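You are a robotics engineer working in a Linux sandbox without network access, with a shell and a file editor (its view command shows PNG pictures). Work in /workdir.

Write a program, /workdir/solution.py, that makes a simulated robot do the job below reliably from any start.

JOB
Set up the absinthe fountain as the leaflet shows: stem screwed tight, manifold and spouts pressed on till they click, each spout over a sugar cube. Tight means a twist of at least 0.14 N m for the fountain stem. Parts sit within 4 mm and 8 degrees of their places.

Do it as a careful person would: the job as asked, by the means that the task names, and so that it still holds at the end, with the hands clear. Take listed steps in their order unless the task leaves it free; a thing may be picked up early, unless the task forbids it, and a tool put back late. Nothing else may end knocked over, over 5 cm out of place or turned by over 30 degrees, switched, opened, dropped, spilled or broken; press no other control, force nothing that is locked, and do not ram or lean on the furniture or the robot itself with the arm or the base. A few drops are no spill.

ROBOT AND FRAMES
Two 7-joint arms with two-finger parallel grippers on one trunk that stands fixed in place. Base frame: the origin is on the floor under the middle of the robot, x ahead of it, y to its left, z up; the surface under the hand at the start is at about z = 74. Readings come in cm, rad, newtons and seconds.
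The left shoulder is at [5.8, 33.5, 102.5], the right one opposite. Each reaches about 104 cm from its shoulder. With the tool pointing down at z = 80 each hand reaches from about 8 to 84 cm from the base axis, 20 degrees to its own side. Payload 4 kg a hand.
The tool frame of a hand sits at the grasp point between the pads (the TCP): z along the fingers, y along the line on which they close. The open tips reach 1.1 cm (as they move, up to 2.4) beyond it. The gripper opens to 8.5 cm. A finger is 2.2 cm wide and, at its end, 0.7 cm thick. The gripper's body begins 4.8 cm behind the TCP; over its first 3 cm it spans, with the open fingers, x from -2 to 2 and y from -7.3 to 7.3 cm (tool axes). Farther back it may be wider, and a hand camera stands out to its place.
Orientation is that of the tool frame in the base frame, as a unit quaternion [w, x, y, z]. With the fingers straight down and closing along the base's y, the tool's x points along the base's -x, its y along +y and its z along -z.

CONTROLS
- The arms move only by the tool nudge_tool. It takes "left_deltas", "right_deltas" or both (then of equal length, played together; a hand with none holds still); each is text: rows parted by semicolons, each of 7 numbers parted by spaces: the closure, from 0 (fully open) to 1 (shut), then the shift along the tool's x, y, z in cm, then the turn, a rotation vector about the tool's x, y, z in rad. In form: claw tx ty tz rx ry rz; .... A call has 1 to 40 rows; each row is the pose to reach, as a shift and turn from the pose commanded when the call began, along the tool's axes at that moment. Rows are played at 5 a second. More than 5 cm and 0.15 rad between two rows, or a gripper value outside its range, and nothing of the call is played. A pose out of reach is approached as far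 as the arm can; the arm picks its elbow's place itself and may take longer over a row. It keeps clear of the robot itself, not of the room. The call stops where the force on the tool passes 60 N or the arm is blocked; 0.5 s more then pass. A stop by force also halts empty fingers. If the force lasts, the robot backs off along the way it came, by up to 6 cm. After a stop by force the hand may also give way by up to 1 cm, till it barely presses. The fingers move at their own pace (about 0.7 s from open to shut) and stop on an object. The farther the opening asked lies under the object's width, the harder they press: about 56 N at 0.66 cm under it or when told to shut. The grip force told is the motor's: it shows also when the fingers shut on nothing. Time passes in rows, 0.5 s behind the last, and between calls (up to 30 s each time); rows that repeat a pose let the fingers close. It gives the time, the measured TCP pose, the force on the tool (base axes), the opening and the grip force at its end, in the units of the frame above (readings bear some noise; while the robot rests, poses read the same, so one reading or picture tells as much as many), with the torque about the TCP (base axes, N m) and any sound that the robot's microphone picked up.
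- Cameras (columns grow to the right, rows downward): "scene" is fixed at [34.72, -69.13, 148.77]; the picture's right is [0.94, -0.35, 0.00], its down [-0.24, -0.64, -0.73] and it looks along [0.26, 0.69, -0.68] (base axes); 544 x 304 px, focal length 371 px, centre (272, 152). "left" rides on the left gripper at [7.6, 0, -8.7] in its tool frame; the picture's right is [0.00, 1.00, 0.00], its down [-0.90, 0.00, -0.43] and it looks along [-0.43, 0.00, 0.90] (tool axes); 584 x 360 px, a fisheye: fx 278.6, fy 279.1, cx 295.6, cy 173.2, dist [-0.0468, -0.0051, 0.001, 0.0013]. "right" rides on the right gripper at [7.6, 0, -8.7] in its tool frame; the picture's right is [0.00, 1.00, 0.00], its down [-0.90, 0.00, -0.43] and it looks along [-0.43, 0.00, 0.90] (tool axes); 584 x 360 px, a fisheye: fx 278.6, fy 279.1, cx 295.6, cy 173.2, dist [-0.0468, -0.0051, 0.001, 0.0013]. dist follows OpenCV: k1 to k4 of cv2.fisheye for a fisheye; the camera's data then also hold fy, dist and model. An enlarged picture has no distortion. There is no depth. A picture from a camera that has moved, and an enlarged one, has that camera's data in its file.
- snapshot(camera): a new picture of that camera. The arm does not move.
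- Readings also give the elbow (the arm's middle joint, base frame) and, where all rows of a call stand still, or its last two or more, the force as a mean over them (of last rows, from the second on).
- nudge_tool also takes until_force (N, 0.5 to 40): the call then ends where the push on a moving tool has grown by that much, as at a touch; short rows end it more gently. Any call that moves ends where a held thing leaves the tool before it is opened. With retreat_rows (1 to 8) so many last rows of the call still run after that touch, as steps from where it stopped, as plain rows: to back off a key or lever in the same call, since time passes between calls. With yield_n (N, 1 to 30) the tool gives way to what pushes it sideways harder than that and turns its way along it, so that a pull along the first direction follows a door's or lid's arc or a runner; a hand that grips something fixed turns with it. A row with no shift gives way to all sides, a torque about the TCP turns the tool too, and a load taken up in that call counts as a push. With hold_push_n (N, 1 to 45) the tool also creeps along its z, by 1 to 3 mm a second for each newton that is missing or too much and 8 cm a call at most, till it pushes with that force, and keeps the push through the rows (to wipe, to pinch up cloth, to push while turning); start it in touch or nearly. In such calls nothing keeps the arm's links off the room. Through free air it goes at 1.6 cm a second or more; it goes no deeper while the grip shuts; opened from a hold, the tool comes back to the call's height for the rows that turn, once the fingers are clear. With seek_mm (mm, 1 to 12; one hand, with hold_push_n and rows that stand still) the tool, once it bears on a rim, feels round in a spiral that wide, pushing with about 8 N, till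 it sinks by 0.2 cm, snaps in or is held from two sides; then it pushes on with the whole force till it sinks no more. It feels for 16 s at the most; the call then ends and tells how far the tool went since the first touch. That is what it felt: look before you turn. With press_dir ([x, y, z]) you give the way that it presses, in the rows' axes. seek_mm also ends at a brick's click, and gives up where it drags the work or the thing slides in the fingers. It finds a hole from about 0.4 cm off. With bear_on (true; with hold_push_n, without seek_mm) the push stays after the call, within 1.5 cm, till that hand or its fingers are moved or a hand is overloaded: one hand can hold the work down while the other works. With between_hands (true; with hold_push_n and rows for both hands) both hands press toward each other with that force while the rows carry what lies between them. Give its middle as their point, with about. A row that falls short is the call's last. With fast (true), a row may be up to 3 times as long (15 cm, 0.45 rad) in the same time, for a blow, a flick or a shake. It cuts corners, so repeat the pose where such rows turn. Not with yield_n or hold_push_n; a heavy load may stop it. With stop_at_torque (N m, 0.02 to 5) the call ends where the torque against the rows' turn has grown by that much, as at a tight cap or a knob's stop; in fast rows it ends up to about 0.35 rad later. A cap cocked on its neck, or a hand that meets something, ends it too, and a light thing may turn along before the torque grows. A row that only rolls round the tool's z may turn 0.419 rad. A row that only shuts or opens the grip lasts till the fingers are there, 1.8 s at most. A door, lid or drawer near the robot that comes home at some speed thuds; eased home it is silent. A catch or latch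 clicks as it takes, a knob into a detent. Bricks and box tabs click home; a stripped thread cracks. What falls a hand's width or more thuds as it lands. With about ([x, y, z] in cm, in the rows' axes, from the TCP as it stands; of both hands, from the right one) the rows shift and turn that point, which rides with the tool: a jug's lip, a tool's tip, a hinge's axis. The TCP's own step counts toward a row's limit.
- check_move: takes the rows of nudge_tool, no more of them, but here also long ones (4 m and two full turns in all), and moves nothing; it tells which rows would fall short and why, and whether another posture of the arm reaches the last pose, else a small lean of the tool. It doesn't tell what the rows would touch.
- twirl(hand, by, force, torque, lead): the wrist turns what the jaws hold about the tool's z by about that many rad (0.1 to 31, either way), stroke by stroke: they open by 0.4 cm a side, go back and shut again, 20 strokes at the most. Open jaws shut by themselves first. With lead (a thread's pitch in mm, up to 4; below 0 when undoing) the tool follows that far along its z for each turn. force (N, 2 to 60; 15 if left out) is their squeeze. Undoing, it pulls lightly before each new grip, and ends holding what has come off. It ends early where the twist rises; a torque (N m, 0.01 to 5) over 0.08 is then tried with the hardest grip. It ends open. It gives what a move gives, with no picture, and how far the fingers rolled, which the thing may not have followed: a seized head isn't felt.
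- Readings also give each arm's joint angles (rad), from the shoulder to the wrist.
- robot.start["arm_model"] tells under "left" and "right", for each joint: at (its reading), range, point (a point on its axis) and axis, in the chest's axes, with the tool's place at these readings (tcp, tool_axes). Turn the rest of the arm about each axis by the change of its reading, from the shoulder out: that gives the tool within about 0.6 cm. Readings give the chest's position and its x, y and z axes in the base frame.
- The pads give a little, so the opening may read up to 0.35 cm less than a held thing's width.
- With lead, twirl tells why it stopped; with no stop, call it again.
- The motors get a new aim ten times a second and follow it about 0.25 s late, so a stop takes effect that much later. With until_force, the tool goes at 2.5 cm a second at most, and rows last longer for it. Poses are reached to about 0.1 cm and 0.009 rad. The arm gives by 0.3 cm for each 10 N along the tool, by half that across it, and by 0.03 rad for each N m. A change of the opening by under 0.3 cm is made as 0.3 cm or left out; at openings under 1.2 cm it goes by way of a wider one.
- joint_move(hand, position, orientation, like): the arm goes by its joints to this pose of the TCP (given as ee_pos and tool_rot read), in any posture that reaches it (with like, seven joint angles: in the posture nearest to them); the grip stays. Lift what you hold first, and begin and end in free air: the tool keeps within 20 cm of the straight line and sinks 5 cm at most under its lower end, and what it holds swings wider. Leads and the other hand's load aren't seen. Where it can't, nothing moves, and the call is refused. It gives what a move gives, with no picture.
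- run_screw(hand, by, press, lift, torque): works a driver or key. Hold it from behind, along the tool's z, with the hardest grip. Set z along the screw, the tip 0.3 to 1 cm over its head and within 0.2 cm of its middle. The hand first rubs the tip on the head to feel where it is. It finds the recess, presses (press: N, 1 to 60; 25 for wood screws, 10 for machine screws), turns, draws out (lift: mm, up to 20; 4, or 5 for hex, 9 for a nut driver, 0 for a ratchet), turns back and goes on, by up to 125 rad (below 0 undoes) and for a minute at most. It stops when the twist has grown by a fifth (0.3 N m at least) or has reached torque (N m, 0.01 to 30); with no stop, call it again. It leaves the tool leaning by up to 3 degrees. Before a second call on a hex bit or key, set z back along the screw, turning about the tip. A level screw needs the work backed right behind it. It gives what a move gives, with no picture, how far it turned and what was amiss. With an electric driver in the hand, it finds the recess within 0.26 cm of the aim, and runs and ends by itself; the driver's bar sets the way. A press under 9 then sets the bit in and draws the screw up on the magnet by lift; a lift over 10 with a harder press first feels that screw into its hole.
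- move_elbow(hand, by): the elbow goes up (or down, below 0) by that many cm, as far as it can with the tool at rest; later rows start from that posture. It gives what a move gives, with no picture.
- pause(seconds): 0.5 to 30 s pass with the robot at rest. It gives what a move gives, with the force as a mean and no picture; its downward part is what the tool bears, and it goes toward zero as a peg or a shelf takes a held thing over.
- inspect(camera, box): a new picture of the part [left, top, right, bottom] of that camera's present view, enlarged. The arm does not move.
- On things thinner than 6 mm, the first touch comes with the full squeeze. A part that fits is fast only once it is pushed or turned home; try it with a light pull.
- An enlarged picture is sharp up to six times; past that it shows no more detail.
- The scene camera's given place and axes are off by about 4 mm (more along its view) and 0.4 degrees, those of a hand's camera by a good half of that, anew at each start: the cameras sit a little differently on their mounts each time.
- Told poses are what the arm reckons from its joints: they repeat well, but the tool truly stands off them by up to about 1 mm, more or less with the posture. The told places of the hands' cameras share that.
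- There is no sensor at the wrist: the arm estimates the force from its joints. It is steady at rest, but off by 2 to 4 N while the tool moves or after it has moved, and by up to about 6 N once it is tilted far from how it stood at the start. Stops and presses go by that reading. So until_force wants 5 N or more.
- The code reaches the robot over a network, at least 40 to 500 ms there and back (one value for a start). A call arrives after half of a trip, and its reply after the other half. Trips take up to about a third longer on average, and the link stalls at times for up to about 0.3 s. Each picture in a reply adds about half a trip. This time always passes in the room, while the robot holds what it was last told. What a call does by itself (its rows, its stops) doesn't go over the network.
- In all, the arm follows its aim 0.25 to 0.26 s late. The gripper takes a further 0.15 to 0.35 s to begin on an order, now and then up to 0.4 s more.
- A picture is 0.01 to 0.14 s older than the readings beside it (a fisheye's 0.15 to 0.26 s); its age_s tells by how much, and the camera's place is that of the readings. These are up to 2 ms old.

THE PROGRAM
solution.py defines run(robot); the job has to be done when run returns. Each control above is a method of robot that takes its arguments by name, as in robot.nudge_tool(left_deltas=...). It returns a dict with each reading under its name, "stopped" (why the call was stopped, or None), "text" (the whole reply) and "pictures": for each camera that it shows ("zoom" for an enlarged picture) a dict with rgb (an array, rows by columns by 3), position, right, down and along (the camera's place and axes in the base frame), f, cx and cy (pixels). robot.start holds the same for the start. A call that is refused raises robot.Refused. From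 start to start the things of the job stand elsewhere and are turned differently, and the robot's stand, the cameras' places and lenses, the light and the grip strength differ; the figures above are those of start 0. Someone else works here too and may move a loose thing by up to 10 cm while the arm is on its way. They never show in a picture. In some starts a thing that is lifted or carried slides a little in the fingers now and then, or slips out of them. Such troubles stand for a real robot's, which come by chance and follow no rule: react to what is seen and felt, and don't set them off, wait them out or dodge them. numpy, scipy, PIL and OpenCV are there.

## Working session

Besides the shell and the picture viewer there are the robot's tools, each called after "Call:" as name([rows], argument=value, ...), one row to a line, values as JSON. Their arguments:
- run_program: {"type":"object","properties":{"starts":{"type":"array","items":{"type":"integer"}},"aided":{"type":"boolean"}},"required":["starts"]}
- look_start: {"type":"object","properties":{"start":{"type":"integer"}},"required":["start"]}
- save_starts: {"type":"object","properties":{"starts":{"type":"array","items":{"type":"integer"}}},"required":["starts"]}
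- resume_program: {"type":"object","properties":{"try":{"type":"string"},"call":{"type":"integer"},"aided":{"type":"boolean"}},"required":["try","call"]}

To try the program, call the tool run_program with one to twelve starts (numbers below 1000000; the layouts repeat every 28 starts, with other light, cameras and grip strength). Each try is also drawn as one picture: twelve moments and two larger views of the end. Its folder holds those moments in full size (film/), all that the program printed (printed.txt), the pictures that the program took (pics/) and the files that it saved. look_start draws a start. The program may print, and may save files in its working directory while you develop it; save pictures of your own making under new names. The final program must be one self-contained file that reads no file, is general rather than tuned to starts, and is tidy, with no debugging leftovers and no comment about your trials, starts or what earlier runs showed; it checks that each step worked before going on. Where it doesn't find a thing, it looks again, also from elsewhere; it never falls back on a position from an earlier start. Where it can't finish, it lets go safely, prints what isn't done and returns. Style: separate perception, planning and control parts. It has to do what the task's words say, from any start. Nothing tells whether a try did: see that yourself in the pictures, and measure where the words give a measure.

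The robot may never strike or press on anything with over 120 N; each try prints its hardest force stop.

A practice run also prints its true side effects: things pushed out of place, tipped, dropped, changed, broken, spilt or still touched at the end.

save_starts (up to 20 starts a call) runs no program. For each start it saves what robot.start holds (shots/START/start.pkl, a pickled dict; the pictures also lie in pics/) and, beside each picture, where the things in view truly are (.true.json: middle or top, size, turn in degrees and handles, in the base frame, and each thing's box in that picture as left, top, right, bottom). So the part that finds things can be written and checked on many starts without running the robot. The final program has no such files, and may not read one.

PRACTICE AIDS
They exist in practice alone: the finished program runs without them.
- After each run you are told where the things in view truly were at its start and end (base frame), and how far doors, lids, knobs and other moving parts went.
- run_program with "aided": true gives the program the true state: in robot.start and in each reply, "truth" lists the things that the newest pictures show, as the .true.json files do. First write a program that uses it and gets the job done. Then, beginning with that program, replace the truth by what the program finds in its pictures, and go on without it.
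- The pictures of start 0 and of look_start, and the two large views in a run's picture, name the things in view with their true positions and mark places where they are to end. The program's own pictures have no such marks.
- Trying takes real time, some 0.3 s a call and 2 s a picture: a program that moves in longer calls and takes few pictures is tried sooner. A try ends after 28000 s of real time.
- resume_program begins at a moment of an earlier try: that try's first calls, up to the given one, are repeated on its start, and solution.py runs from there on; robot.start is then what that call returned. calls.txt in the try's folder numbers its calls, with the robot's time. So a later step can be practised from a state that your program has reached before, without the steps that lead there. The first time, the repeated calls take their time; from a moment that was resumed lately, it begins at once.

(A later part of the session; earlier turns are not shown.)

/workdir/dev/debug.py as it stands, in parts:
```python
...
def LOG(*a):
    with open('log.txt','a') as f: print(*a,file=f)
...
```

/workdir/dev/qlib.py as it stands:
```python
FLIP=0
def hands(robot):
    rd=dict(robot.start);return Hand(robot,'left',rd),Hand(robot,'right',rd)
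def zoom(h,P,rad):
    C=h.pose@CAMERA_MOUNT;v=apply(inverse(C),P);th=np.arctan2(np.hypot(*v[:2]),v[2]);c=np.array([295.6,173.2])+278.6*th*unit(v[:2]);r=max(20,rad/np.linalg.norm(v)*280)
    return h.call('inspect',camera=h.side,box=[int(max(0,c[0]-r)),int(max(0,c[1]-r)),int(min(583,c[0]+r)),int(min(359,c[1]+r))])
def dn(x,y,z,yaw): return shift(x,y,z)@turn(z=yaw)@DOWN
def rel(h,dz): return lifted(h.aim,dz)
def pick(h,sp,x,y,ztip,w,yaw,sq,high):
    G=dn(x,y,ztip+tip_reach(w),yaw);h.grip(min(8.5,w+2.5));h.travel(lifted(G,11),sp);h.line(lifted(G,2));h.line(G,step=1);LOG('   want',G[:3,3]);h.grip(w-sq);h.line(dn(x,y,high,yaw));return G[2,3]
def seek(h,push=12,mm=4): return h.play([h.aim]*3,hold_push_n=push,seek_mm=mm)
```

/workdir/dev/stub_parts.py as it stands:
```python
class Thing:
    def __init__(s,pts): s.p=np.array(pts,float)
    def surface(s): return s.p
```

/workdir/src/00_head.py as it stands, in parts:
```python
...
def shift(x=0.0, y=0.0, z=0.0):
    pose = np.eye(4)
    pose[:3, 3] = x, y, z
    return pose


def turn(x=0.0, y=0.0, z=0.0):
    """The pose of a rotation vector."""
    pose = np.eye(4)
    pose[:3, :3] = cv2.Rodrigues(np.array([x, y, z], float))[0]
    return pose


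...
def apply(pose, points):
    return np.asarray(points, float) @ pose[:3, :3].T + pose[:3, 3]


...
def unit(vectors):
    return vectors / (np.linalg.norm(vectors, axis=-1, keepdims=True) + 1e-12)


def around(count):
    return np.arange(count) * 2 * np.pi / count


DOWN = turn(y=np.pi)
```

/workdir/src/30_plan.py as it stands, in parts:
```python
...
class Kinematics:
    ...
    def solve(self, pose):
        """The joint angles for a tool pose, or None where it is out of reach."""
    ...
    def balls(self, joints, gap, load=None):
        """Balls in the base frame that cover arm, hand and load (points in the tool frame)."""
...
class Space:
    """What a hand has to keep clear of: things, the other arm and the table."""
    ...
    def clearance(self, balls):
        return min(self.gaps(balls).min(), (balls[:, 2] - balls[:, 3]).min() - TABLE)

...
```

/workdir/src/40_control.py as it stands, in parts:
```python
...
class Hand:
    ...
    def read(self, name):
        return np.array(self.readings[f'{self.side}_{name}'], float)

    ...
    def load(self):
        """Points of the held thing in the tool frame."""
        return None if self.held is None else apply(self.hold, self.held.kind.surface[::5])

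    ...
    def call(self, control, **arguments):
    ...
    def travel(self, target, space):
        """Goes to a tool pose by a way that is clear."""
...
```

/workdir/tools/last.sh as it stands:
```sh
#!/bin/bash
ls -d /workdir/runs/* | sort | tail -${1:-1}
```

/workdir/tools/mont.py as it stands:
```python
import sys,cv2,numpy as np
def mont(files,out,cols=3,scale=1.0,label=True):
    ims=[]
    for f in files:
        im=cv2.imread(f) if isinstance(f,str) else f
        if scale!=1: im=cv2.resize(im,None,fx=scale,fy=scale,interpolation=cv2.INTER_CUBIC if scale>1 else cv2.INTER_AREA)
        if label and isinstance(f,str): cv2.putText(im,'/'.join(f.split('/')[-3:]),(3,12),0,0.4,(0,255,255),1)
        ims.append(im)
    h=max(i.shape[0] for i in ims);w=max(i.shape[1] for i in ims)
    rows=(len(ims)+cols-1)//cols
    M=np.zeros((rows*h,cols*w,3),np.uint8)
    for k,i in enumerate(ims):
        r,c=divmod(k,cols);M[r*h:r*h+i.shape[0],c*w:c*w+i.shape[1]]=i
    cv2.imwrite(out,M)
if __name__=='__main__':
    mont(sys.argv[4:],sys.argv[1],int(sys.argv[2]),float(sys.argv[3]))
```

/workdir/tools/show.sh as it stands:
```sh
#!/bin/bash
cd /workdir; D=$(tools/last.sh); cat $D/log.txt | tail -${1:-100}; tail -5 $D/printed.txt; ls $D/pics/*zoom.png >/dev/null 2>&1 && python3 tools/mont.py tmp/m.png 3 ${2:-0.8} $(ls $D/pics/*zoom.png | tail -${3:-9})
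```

```bash
cd /workdir; tools/show.sh 400 0.62 12 | grep -v "snapshot\|inspect\| joint \|nudge  p=.*g=5.[0-9]*/[12][0-9]" | sed 's/stopped in row//; s/hold_push_n/hp/; s/the left tool went since the first touch//' | cut -c1-220; D=$(tools/last.sh); python3 tools/mont.py tmp/m.png 4 0.62 $D/pics/*zoom.png
```

```text
#1 214.6 r nudge  p=54.32 6.94 87.10 F=-0.1 0.5 1.2 g=6.08/0.1 
#2 216.7 r nudge  p=54.29 6.93 97.07 F=0.9 0.0 -0.2 g=6.04/0.1 
#4 226.6 l nudge  p=45.02 34.99 104.97 F=1.3 0.2 -0.5 g=8.03/0.1 
#6 231.3 l nudge  p=68.88 43.50 84.39 F=0.9 1.2 0.0 g=8.03/0.1 
#7 232.8 l nudge  p=68.89 43.50 82.40 F=1.3 -1.2 -0.9 g=8.03/0.1 
   want [68.9  43.5  82.42]
--- offset 0 0
#12 243.9 l nudge until_force=5 p=52.06 16.40 83.64 F=1.2 0.5 -1.1 g=5.54/18.9  11 (left hand): UNTIL
   height 0.02
   TRUTH absinthe glass [([52.0, 16.4, 79.6], -64.0, 0, [75.2, 84.0])]
--- offset 0.2 0
#16 249.1 l nudge until_force=5 p=52.27 16.44 84.13 F=0.4 0.8 0.3 g=5.54/18.8  8 (left hand): UNTIL
   height 0.51
#17 266.5 l nudge hp=8 seek_mm=4 p=52.01 16.79 83.57 F=-1.6 -2.1 5.1 g=5.5/18.2 : [-0.25, 0.38, -0.56]
   height -0.05
   TRUTH absinthe glass [([52.0, 16.7, 79.7], -62.0, 2, [75.2, 84.2])]
--- offset -0.2 0
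#21 272.2 l nudge until_force=5 p=51.95 16.60 83.57 F=0.4 0.6 0.4 g=5.5/18.8  10 (left hand): UNTIL
   height -0.05
   TRUTH absinthe glass [([52.0, 16.5, 79.7], -64.0, 2, [75.2, 84.2])]
--- offset 0 0.2
#25 277.9 l nudge until_force=5 p=52.02 16.58 83.91 F=1.6 0.4 0.1 g=5.5/18.3  10 (left hand): UNTIL
   height 0.29
#26 295.4 l nudge hp=8 seek_mm=4 p=51.72 17.07 83.40 F=0.8 -0.1 7.2 g=5.5/18.5 : [-0.29, 0.48, -0.49]
   height -0.22
   TRUTH absinthe glass [([51.8, 16.8, 79.8], -63.0, 4, [75.2, 84.4])]
--- offset 0 -0.2
#30 300.8 l nudge until_force=5 p=51.88 16.35 83.69 F=0.1 0.5 1.0 g=5.5/17.8  9 (left hand): UNTIL
   height 0.07
   TRUTH absinthe glass [([52.0, 16.0, 80.1], -65.0, 5, [75.4, 84.7])]
--- offset 0.22 0.22
#34 306.5 l nudge until_force=5 p=52.33 16.60 83.83 F=1.8 0.2 1.8 g=5.5/18.3  10 (left hand): UNTIL
   height 0.21
#35 324.0 l nudge hp=8 seek_mm=4 p=51.65 16.83 83.26 F=4.5 -0.7 6.9 g=5.5/18.2 : [-0.67, 0.25, -0.53]
   height -0.36
   TRUTH absinthe glass [([51.7, 16.6, 80.1], -66.0, 7, [75.3, 84.8])]
--- offset -0.22 0.22
#39 329.7 l nudge until_force=5 p=51.50 16.73 83.41 F=0.6 -1.3 0.8 g=5.5/17.6  10 (left hand): UNTIL
   height -0.21
   TRUTH absinthe glass [([51.5, 16.5, 80.2], -65.0, 6, [75.5, 84.9])]
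--- offset 0.05 0.05
#43 335.6 l nudge until_force=5 p=52.13 16.39 83.31 F=1.7 0.5 1.8 g=5.5/17.6 
   height -0.31
   TRUTH absinthe glass [([52.1, 16.1, 80.1], -65.0, 7, [75.3, 84.9])]
#46 340.1 l nudge until_force=5 p=52.14 16.42 83.32 F=1.4 -0.7 -0.1 g=5.5/17.7 
#47 341.8 l nudge  p=52.14 16.42 83.32 F=1.3 -0.3 0.5 g=7.53/0.1 
#48 343.5 l nudge  p=52.17 16.47 92.31 F=2.4 -0.3 -0.6 g=7.53/0.0 
   TRUTH absinthe glass [([51.9, 16.4, 80.0], -65.0, 10, [75.1, 84.8])]
#50 345.5 l nudge  p=52.18 16.47 92.31 F=2.5 -0.2 -0.3 g=8.19/0.1 
#52 349.6 l nudge  p=55.68 35.81 78.65 F=1.2 0.3 0.3 g=8.19/0.1 
#53 351.1 l nudge  p=55.70 35.79 76.72 F=0.9 0.3 1.1 g=8.19/0.0 
   want [55.7  35.8  76.73]
    self.swing(goal, target)
    ~~~~~~~~~~^^^^^^^^^^^^^^
  File "solution.py", line 312, in swing
    raise Trouble(f'the {self.side} arm was stopped on its way: {reply["stopped"]}')
<run_path>.Trouble: the left arm was stopped on its way: stopped (left hand): the held thing left the tool; the commanded pose is now the measured one[ WARN:0@0.009] global loadsave.cpp:275 findDecoder imread_('/workdir/runs/019_start1/pics/*zoom.png'): can't open/read file: check file path/integrity
Traceback (most recent call last):
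  File "/workdir/tools/mont.py", line 16, in <module>
    mont(sys.argv[4:],sys.argv[1],int(sys.argv[2]),float(sys.argv[3]))
    ~~~~^^^^^^^^^^^^^^^^^^^^^^^^^^^^^^^^^^^^^^^^^^^^^^^^^^^^^^^^^^^^^^
  File "/workdir/tools/mont.py", line 6, in mont
    if scale!=1: im=cv2.resize(im,None,fx=scale,fy=scale,interpolation=cv2.INTER_CUBIC if scale>1 else cv2.INTER_AREA)
                    ~~~~~~~~~~^^^^^^^^^^^^^^^^^^^^^^^^^^^^^^^^^^^^^^^^^^^^^^^^^^^^^^^^^^^^^^^^^^^^^^^^^^^^^^^^^^^^^^^^
cv2.error: OpenCV(4.12.0) /io/opencv/modules/imgproc/src/resize.cpp:4208: error: (-215:Assertion failed) !ssize.empty() in function 'resize'
```

```bash
cd /workdir
cat > dev/c1.py <<'E'
def viewpoint(h,point,space,back,yaws,side=0.0,leans=(0,0.2,0.4,0.6)):
    out=np.array(point)-h.arm.shoulder;tang=unit(np.array([out[1],-out[0],0]));best=None
    for lean in leans:
        for yaw in yaws:
            T=shift(*point)@turn(*tang*lean)@turn(z=yaw)@DOWN@shift(0,side,-back);q=h.arm.solve(T)
            if q is None or q[3]<0.4 or space.clearance(h.arm.balls(q,8.5))<2: continue
            c=np.abs(q-h.joints).max()+lean*20
            if best is None or c<best[0]: best=(c,T)
    return None if best is None else best[1]
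def run(robot):
    L,R=hands(robot);seen={};recs=[]
    def note(r):
        for t in r['truth']:
            k=[k for k in seen if k[0]==t['name'] and np.hypot(k[1]-t['centre'][0],k[2]-t['centre'][1])<1]
            seen[k[0] if k else (t['name'],*t['centre'][:2])]=t
    def keep(h,r,tag,name=None):
        note(r);pic=dict(r['pictures'].get('zoom') or r['pictures'][h.side]);pic['rgb']=cv2.imencode('.png',pic['rgb'])[1]
        recs.append(dict(tag=tag,side=h.side,tool=h.pose,gap=h.gap,pic=pic,truth=r['truth'],thing=name))
    note(robot.start)
    wall=Thing([[80+k*0.7,y,74+k] for k in range(28) for y in range(-25,45,2)])
    park=lambda h:dn(33,46*h.outward,106,h.outward*0.9)
    for h,o in((L,R),(R,L)): h.travel(park(h),Space([wall],o.balls()))
    for h,o,ys in((L,R,(44,15)),(R,L,(-34,-10))):
        for y,xs in zip(ys,((38,55,69),(67,55,38))):
            for x in xs:
                az=np.arctan2(y-h.arm.shoulder[1],x-h.arm.shoulder[0])
                T=dn(x,y,102,az+0.3*h.outward)
                if h.arm.solve(T) is None: LOG('survey pose out of reach',x,y);continue
                h.travel(T,Space([wall],o.balls()));keep(h,h.call('snapshot',camera=h.side),'survey')
        h.travel(park(h),Space([wall],o.balls()))
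    things=list(seen.values());obs=[]
    for t in things:
        c=np.array(t['centre']);s=np.array(t['size']);T=shift(*c)@turn(z=np.radians(t['yaw']))
        if 'leaflet' in t['name']: obs.append(Thing(apply(T,[[x,-9.6+19.2*k,-13.2+26.5*k] for x in range(-21,22,2) for k in np.linspace(0,1,14)])))
        else: obs.append(Thing([[c[0]+dx,c[1]+dy,t['foot_top_z'][1]] for dx in(-2.5,0,2.5) for dy in(-2.5,0,2.5)]))
    LOG('things',len(things))
    for h,o in((L,R),(R,L)):
        sp=Space(obs,o.balls());d=lambda t,a:np.hypot(*(np.array(t['centre'][:2])-a.arm.shoulder[:2]))
        t=min([t for t in things if t['name'] in('sugar grille','rubber seal','fountain lid','manifold')],key=lambda t:abs(d(t,h)-48));P=[*t['centre'][:2],t['foot_top_z'][1]]
        az=np.arctan2(P[1]-h.arm.shoulder[1],P[0]-h.arm.shoulder[0])
        for k,(back,side) in enumerate(((8,0),(22,7),(8,0),(22,-7),(8,0),(22,7),(8,0),(22,-7))):
            T=viewpoint(h,P,sp,back,[az+h.outward*(0.4+k*np.pi/4)],side)
            if T is None: LOG('no calibration view',k);continue
            h.travel(T,sp);keep(h,zoom(h,P,4.2),'calib',t)
        for t in sorted([t for t in things if d(t,h)<=d(t,o) and 'leaflet' not in t['name']],key=lambda t:t['centre'][1]):
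            big=max(t['size']);P=[*t['centre'][:2],t['foot_top_z'][1]]
            for k in range(2):
                y0=np.random.rand()*6.28
                T=viewpoint(h,P,sp,(20 if big>14 else 12 if big>7 and t['tilt']>45 else 9),y0+np.array([0,0.4,-0.4]))
                if T is None: T=viewpoint(h,P,sp,11,around(12))
                if T is None: LOG('no view',t);continue
                try: h.travel(T,sp)
                except Trouble as e: LOG('TROUBLE',e);continue
                keep(h,zoom(h,t['centre'],big/2+2),'close',t)
                if k: keep(h,h.call('snapshot',camera=h.side),'wide',t)
        h.travel(park(h),sp)
    _pickle.dump(dict(recs=recs,things=list(seen.values())),open('data.pkl','wb'))
E
cat src/00_head.py dev/stub_parts.py src/30_plan.py src/40_control.py dev/debug.py dev/qlib.py dev/c1.py > solution.py; df -h /workdir | tail -1
```

```text
/dev/vda        252G  1.6G   80G   2% /
```

Call:
run_program(starts=[0,2], aided=true)

```text
start 0: the program ran to its end; ended at 332 s after 142 calls; force stops 0; side effects: none; picture: runs/020_start0/film.png
truly, at the start (base frame, cm): fountain base middle [51.2, 11.3, 75.5], turned -88.0 degrees; absinthe glass middle [76.8, 37.5, 78.4], turned 29.0 degrees; sugar grille middle [77.4, 17.0, 74.8], turned 146.0 degrees; sugar cube middle [68.1, -5.9, 76.8], turned -59.0 degrees; absinthe glass middle [67.3, 58.1, 78.4], turned 40.0 degrees; sugar grille middle [56.5, 45.2, 74.8], turned 159.0 degrees; sugar cube middle [70.4, -8.9, 76.8], turned -45.0 degrees; drip spout middle [67.3, 6.2, 74.7], turned 24.0 degrees; drip spout middle [67.6, 14.3, 74.7], turned 10.0 degrees; rubber seal middle [55.3, -13.9, 75.5], turned 82.0 degrees; water globe middle [78.1, -32.3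, 79.5], turned -93.0 degrees; fountain lid middle [56.5, -32.9, 76.0], turned 6.0 degrees; fountain stem middle [80.7, 46.6, 75.6], turned 170.0 degrees; manifold middle [46.9, -13.5, 76.5], turned 113.0 degrees; spout block middle [68.3, -8.2, 75.0], turned -52.0 degrees
truly, at the end (base frame, cm): fountain base middle [51.2, 11.3, 75.5], turned -88.0 degrees; absinthe glass middle [76.8, 37.5, 78.4], turned 29.0 degrees; sugar grille middle [77.4, 17.0, 74.8], turned 146.0 degrees; sugar cube middle [68.1, -5.9, 76.8], turned -59.0 degrees; absinthe glass middle [67.3, 58.1, 78.4], turned 40.0 degrees; sugar grille middle [56.5, 45.2, 74.8], turned 159.0 degrees; sugar cube middle [70.4, -8.9, 76.8], turned -45.0 degrees; drip spout middle [67.3, 6.2, 74.7], turned 24.0 degrees; drip spout middle [67.6, 14.3, 74.7], turned 10.0 degrees; rubber seal middle [55.3, -13.9, 75.5], turned 82.0 degrees; water globe middle [78.1, -32.3, 79.5], turned -93.0 degrees; fountain lid middle [56.5, -32.9, 76.0], turned 6.0 degrees; fountain stem middle [80.7, 46.6, 75.6], turned 170.0 degrees; manifold middle [46.9, -13.5, 76.5], turned 113.0 degrees

start 2: the program ran to its end; ended at 301 s after 142 calls; force stops 0; side effects: none; picture: runs/020_start2/film.png
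truly, at the start (base frame, cm): fountain base middle [46.9, 18.4, 75.5], turned 5.0 degrees; absinthe glass middle [43.0, 36.5, 78.4], turned -150.0 degrees; sugar grille middle [75.9, 23.2, 74.8], turned -31.0 degrees; sugar cube middle [73.0, -5.6, 76.8], turned -97.0 degrees; absinthe glass middle [60.9, 63.2, 78.4], turned 105.0 degrees; sugar grille middle [55.5, 38.5, 74.8], turned 51.0 degrees; sugar cube middle [73.0, -9.4, 76.8], turned -83.0 degrees; drip spout middle [78.9, 0.4, 74.7], turned -104.0 degrees; drip spout middle [39.4, -7.3, 74.7], turned 111.0 degrees; rubber seal middle [49.9, -17.9, 75.5], turned -144.0 degrees; water globe middle [69.1, -30.8, 79.5], turned 30.0 degrees; fountain lid middle [46.1, -30.8, 76.0], turned -6.0 degrees; fountain stem middle [70.4, 9.4, 75.6], turned 107.0 degrees; manifold middle [57.3, -2.5, 76.5], turned -30.0 degrees; spout block middle [71.8, -7.5, 75.0], turned -90.0 degrees
truly, at the end (base frame, cm): fountain base middle [46.9, 18.4, 75.5], turned 5.0 degrees; absinthe glass middle [43.0, 36.5, 78.4], turned -150.0 degrees; sugar grille middle [75.9, 23.2, 74.8], turned -31.0 degrees; sugar cube middle [73.0, -5.6, 76.8], turned -97.0 degrees; absinthe glass middle [60.9, 63.2, 78.4], turned 105.0 degrees; sugar grille middle [55.5, 38.5, 74.8], turned 51.0 degrees; sugar cube middle [73.0, -9.4, 76.8], turned -83.0 degrees; drip spout middle [78.9, 0.4, 74.7], turned -104.0 degrees; drip spout middle [39.4, -7.3, 74.7], turned 111.0 degrees; rubber seal middle [49.9, -17.9, 75.5], turned -144.0 degrees; water globe middle [69.1, -30.8, 79.5], turned 30.0 degrees; fountain lid middle [46.1, -30.8, 76.0], turned -6.0 degrees; fountain stem middle [70.4, 9.4, 75.6], turned 107.0 degrees; manifold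 middle [57.3, -2.5, 76.5], turned -30.0 degrees
```

```bash
cd /workdir; for D in $(tools/last.sh 2); do ls $D; grep -v "^#" $D/log.txt; grep TROUB $D/log.txt; tail -1 $D/log.txt; done; D=$(tools/last.sh); python3 tools/mont.py tmp/m.png 3 0.85 $(ls $D/pics/*{left,right}.png | grep -v 000_ | sort | head -12)
```

```text
calls.txt
data.pkl
film
film.png
log.txt
pics
printed.txt
solution.py
things 17
#142 331.6 r joint  p=32.99 -45.98 105.99 F=-1.3 -0.5 -0.2 g=8.52/0.2 
calls.txt
data.pkl
film
film.png
log.txt
pics
printed.txt
solution.py
things 17
#142 300.9 r joint  p=32.99 -46.02 106.00 F=2.5 -0.6 -0.6 g=8.51/0.0 
```

View /workdir/tmp/m.png

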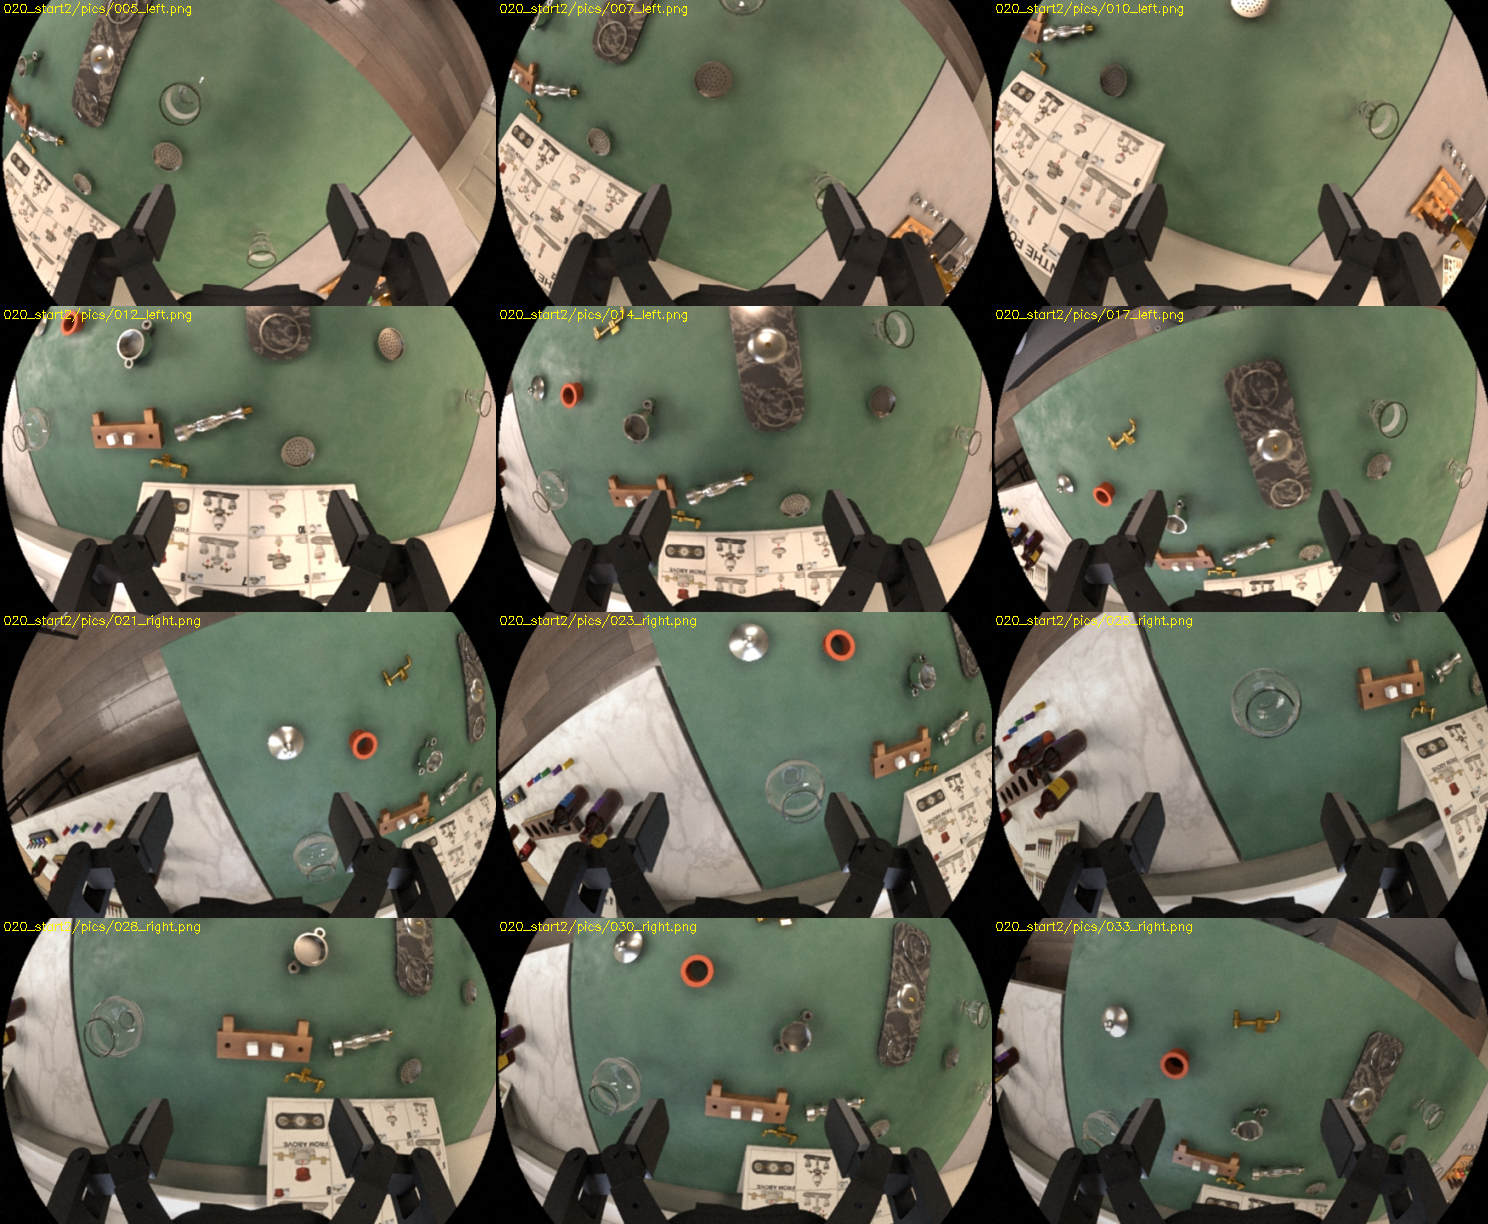

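```bash
cd /workdir; python3 - <<'E'
import pickle
for k in (0,2):
    d=pickle.load(open(f'runs/020_start{k}/data.pkl','rb'))
    print([ (t['name'],t['centre'],t['size'],t['yaw'],t['tilt']) for t in d['things'] if 'leaf' in t['name'] or 'block' in t['name']], sorted(set(t['name'] for t in d['things'])))
E
```

```text
[('spout block', [68.3, -8.2, 75.0], [15.0, 6.8, 2.0], -52.0, 0), ('fountain leaflet', [95.3, 17.9, 87.3], [42.0, 19.3, 26.5], -91.0, 0)] ['absinthe glass', 'drip spout', 'fountain base', 'fountain leaflet', 'fountain lid', 'fountain stem', 'manifold', 'orgeat bottle', 'rubber seal', 'spout block', 'spritz badge', 'sugar cube', 'sugar grille', 'valve lever', 'violet bottle', 'water globe']
[('spout block', [71.8, -7.5, 75.0], [15.0, 6.8, 2.0], -90.0, 0), ('fountain leaflet', [92.9, 15.0, 87.3], [42.0, 19.3, 26.5], -90.0, 0)] ['absinthe glass', 'drip spout', 'fountain base', 'fountain leaflet', 'fountain lid', 'fountain stem', 'honey bottle', 'manifold', 'orgeat bottle', 'rubber seal', 'spout block', 'spritz badge', 'sugar cube', 'sugar grille', 'valve lever', 'violet bottle', 'water globe']
```

```bash
cd /workdir; python3 - <<'E'
import pickle
for k in (0,2):
    d=pickle.load(open(f'runs/020_start{k}/data.pkl','rb'))
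    print([ (t['name'],t['centre'],t['size']) for t in d['things'] if t['name'].split()[-1] in('bottle','badge','lever')])
s=open('dev/c1.py').read()
s=s.replace("(L,R,(44,15)),(R,L,(-34,-10))","(L,R,(50,19)),(R,L,(-34,-8))").replace("az+0.3*h.outward)","az+0.3*h.outward*(1 if abs(y)<25 else -1))")
s=s.replace("things=list(seen.values());","things=[t for t in seen.values() if t['name'].split()[-1] in 'base glass grille cube spout seal globe lid stem manifold block leaflet'.split() and -50<t['centre'][1]<70];")
open('dev/c1.py','w').write(s)
E
cat src/00_head.py dev/stub_parts.py src/30_plan.py src/40_control.py dev/debug.py dev/qlib.py dev/c1.py > solution.py
```

```text
[('violet bottle', [69.0, -67.5, 81.0], [5.0, 5.0, 14.0]), ('spritz badge', [71.5, 99.5, 78.6], [5.0, 0.8, 6.5]), ('valve lever', [66.3, 99.5, 76.8], [1.3, 1.3, 4.6]), ('orgeat bottle', [65.5, -77.0, 81.0], [5.0, 5.0, 14.0])]
[('violet bottle', [64.0, -67.5, 81.0], [5.0, 5.0, 14.0]), ('spritz badge', [66.5, 99.5, 78.6], [5.0, 0.8, 6.5]), ('valve lever', [61.3, 99.5, 76.8], [1.3, 1.3, 4.6]), ('orgeat bottle', [60.5, -77.0, 81.0], [5.0, 5.0, 14.0]), ('honey bottle', [71.0, -76.5, 81.0], [5.0, 5.0, 14.0])]
```

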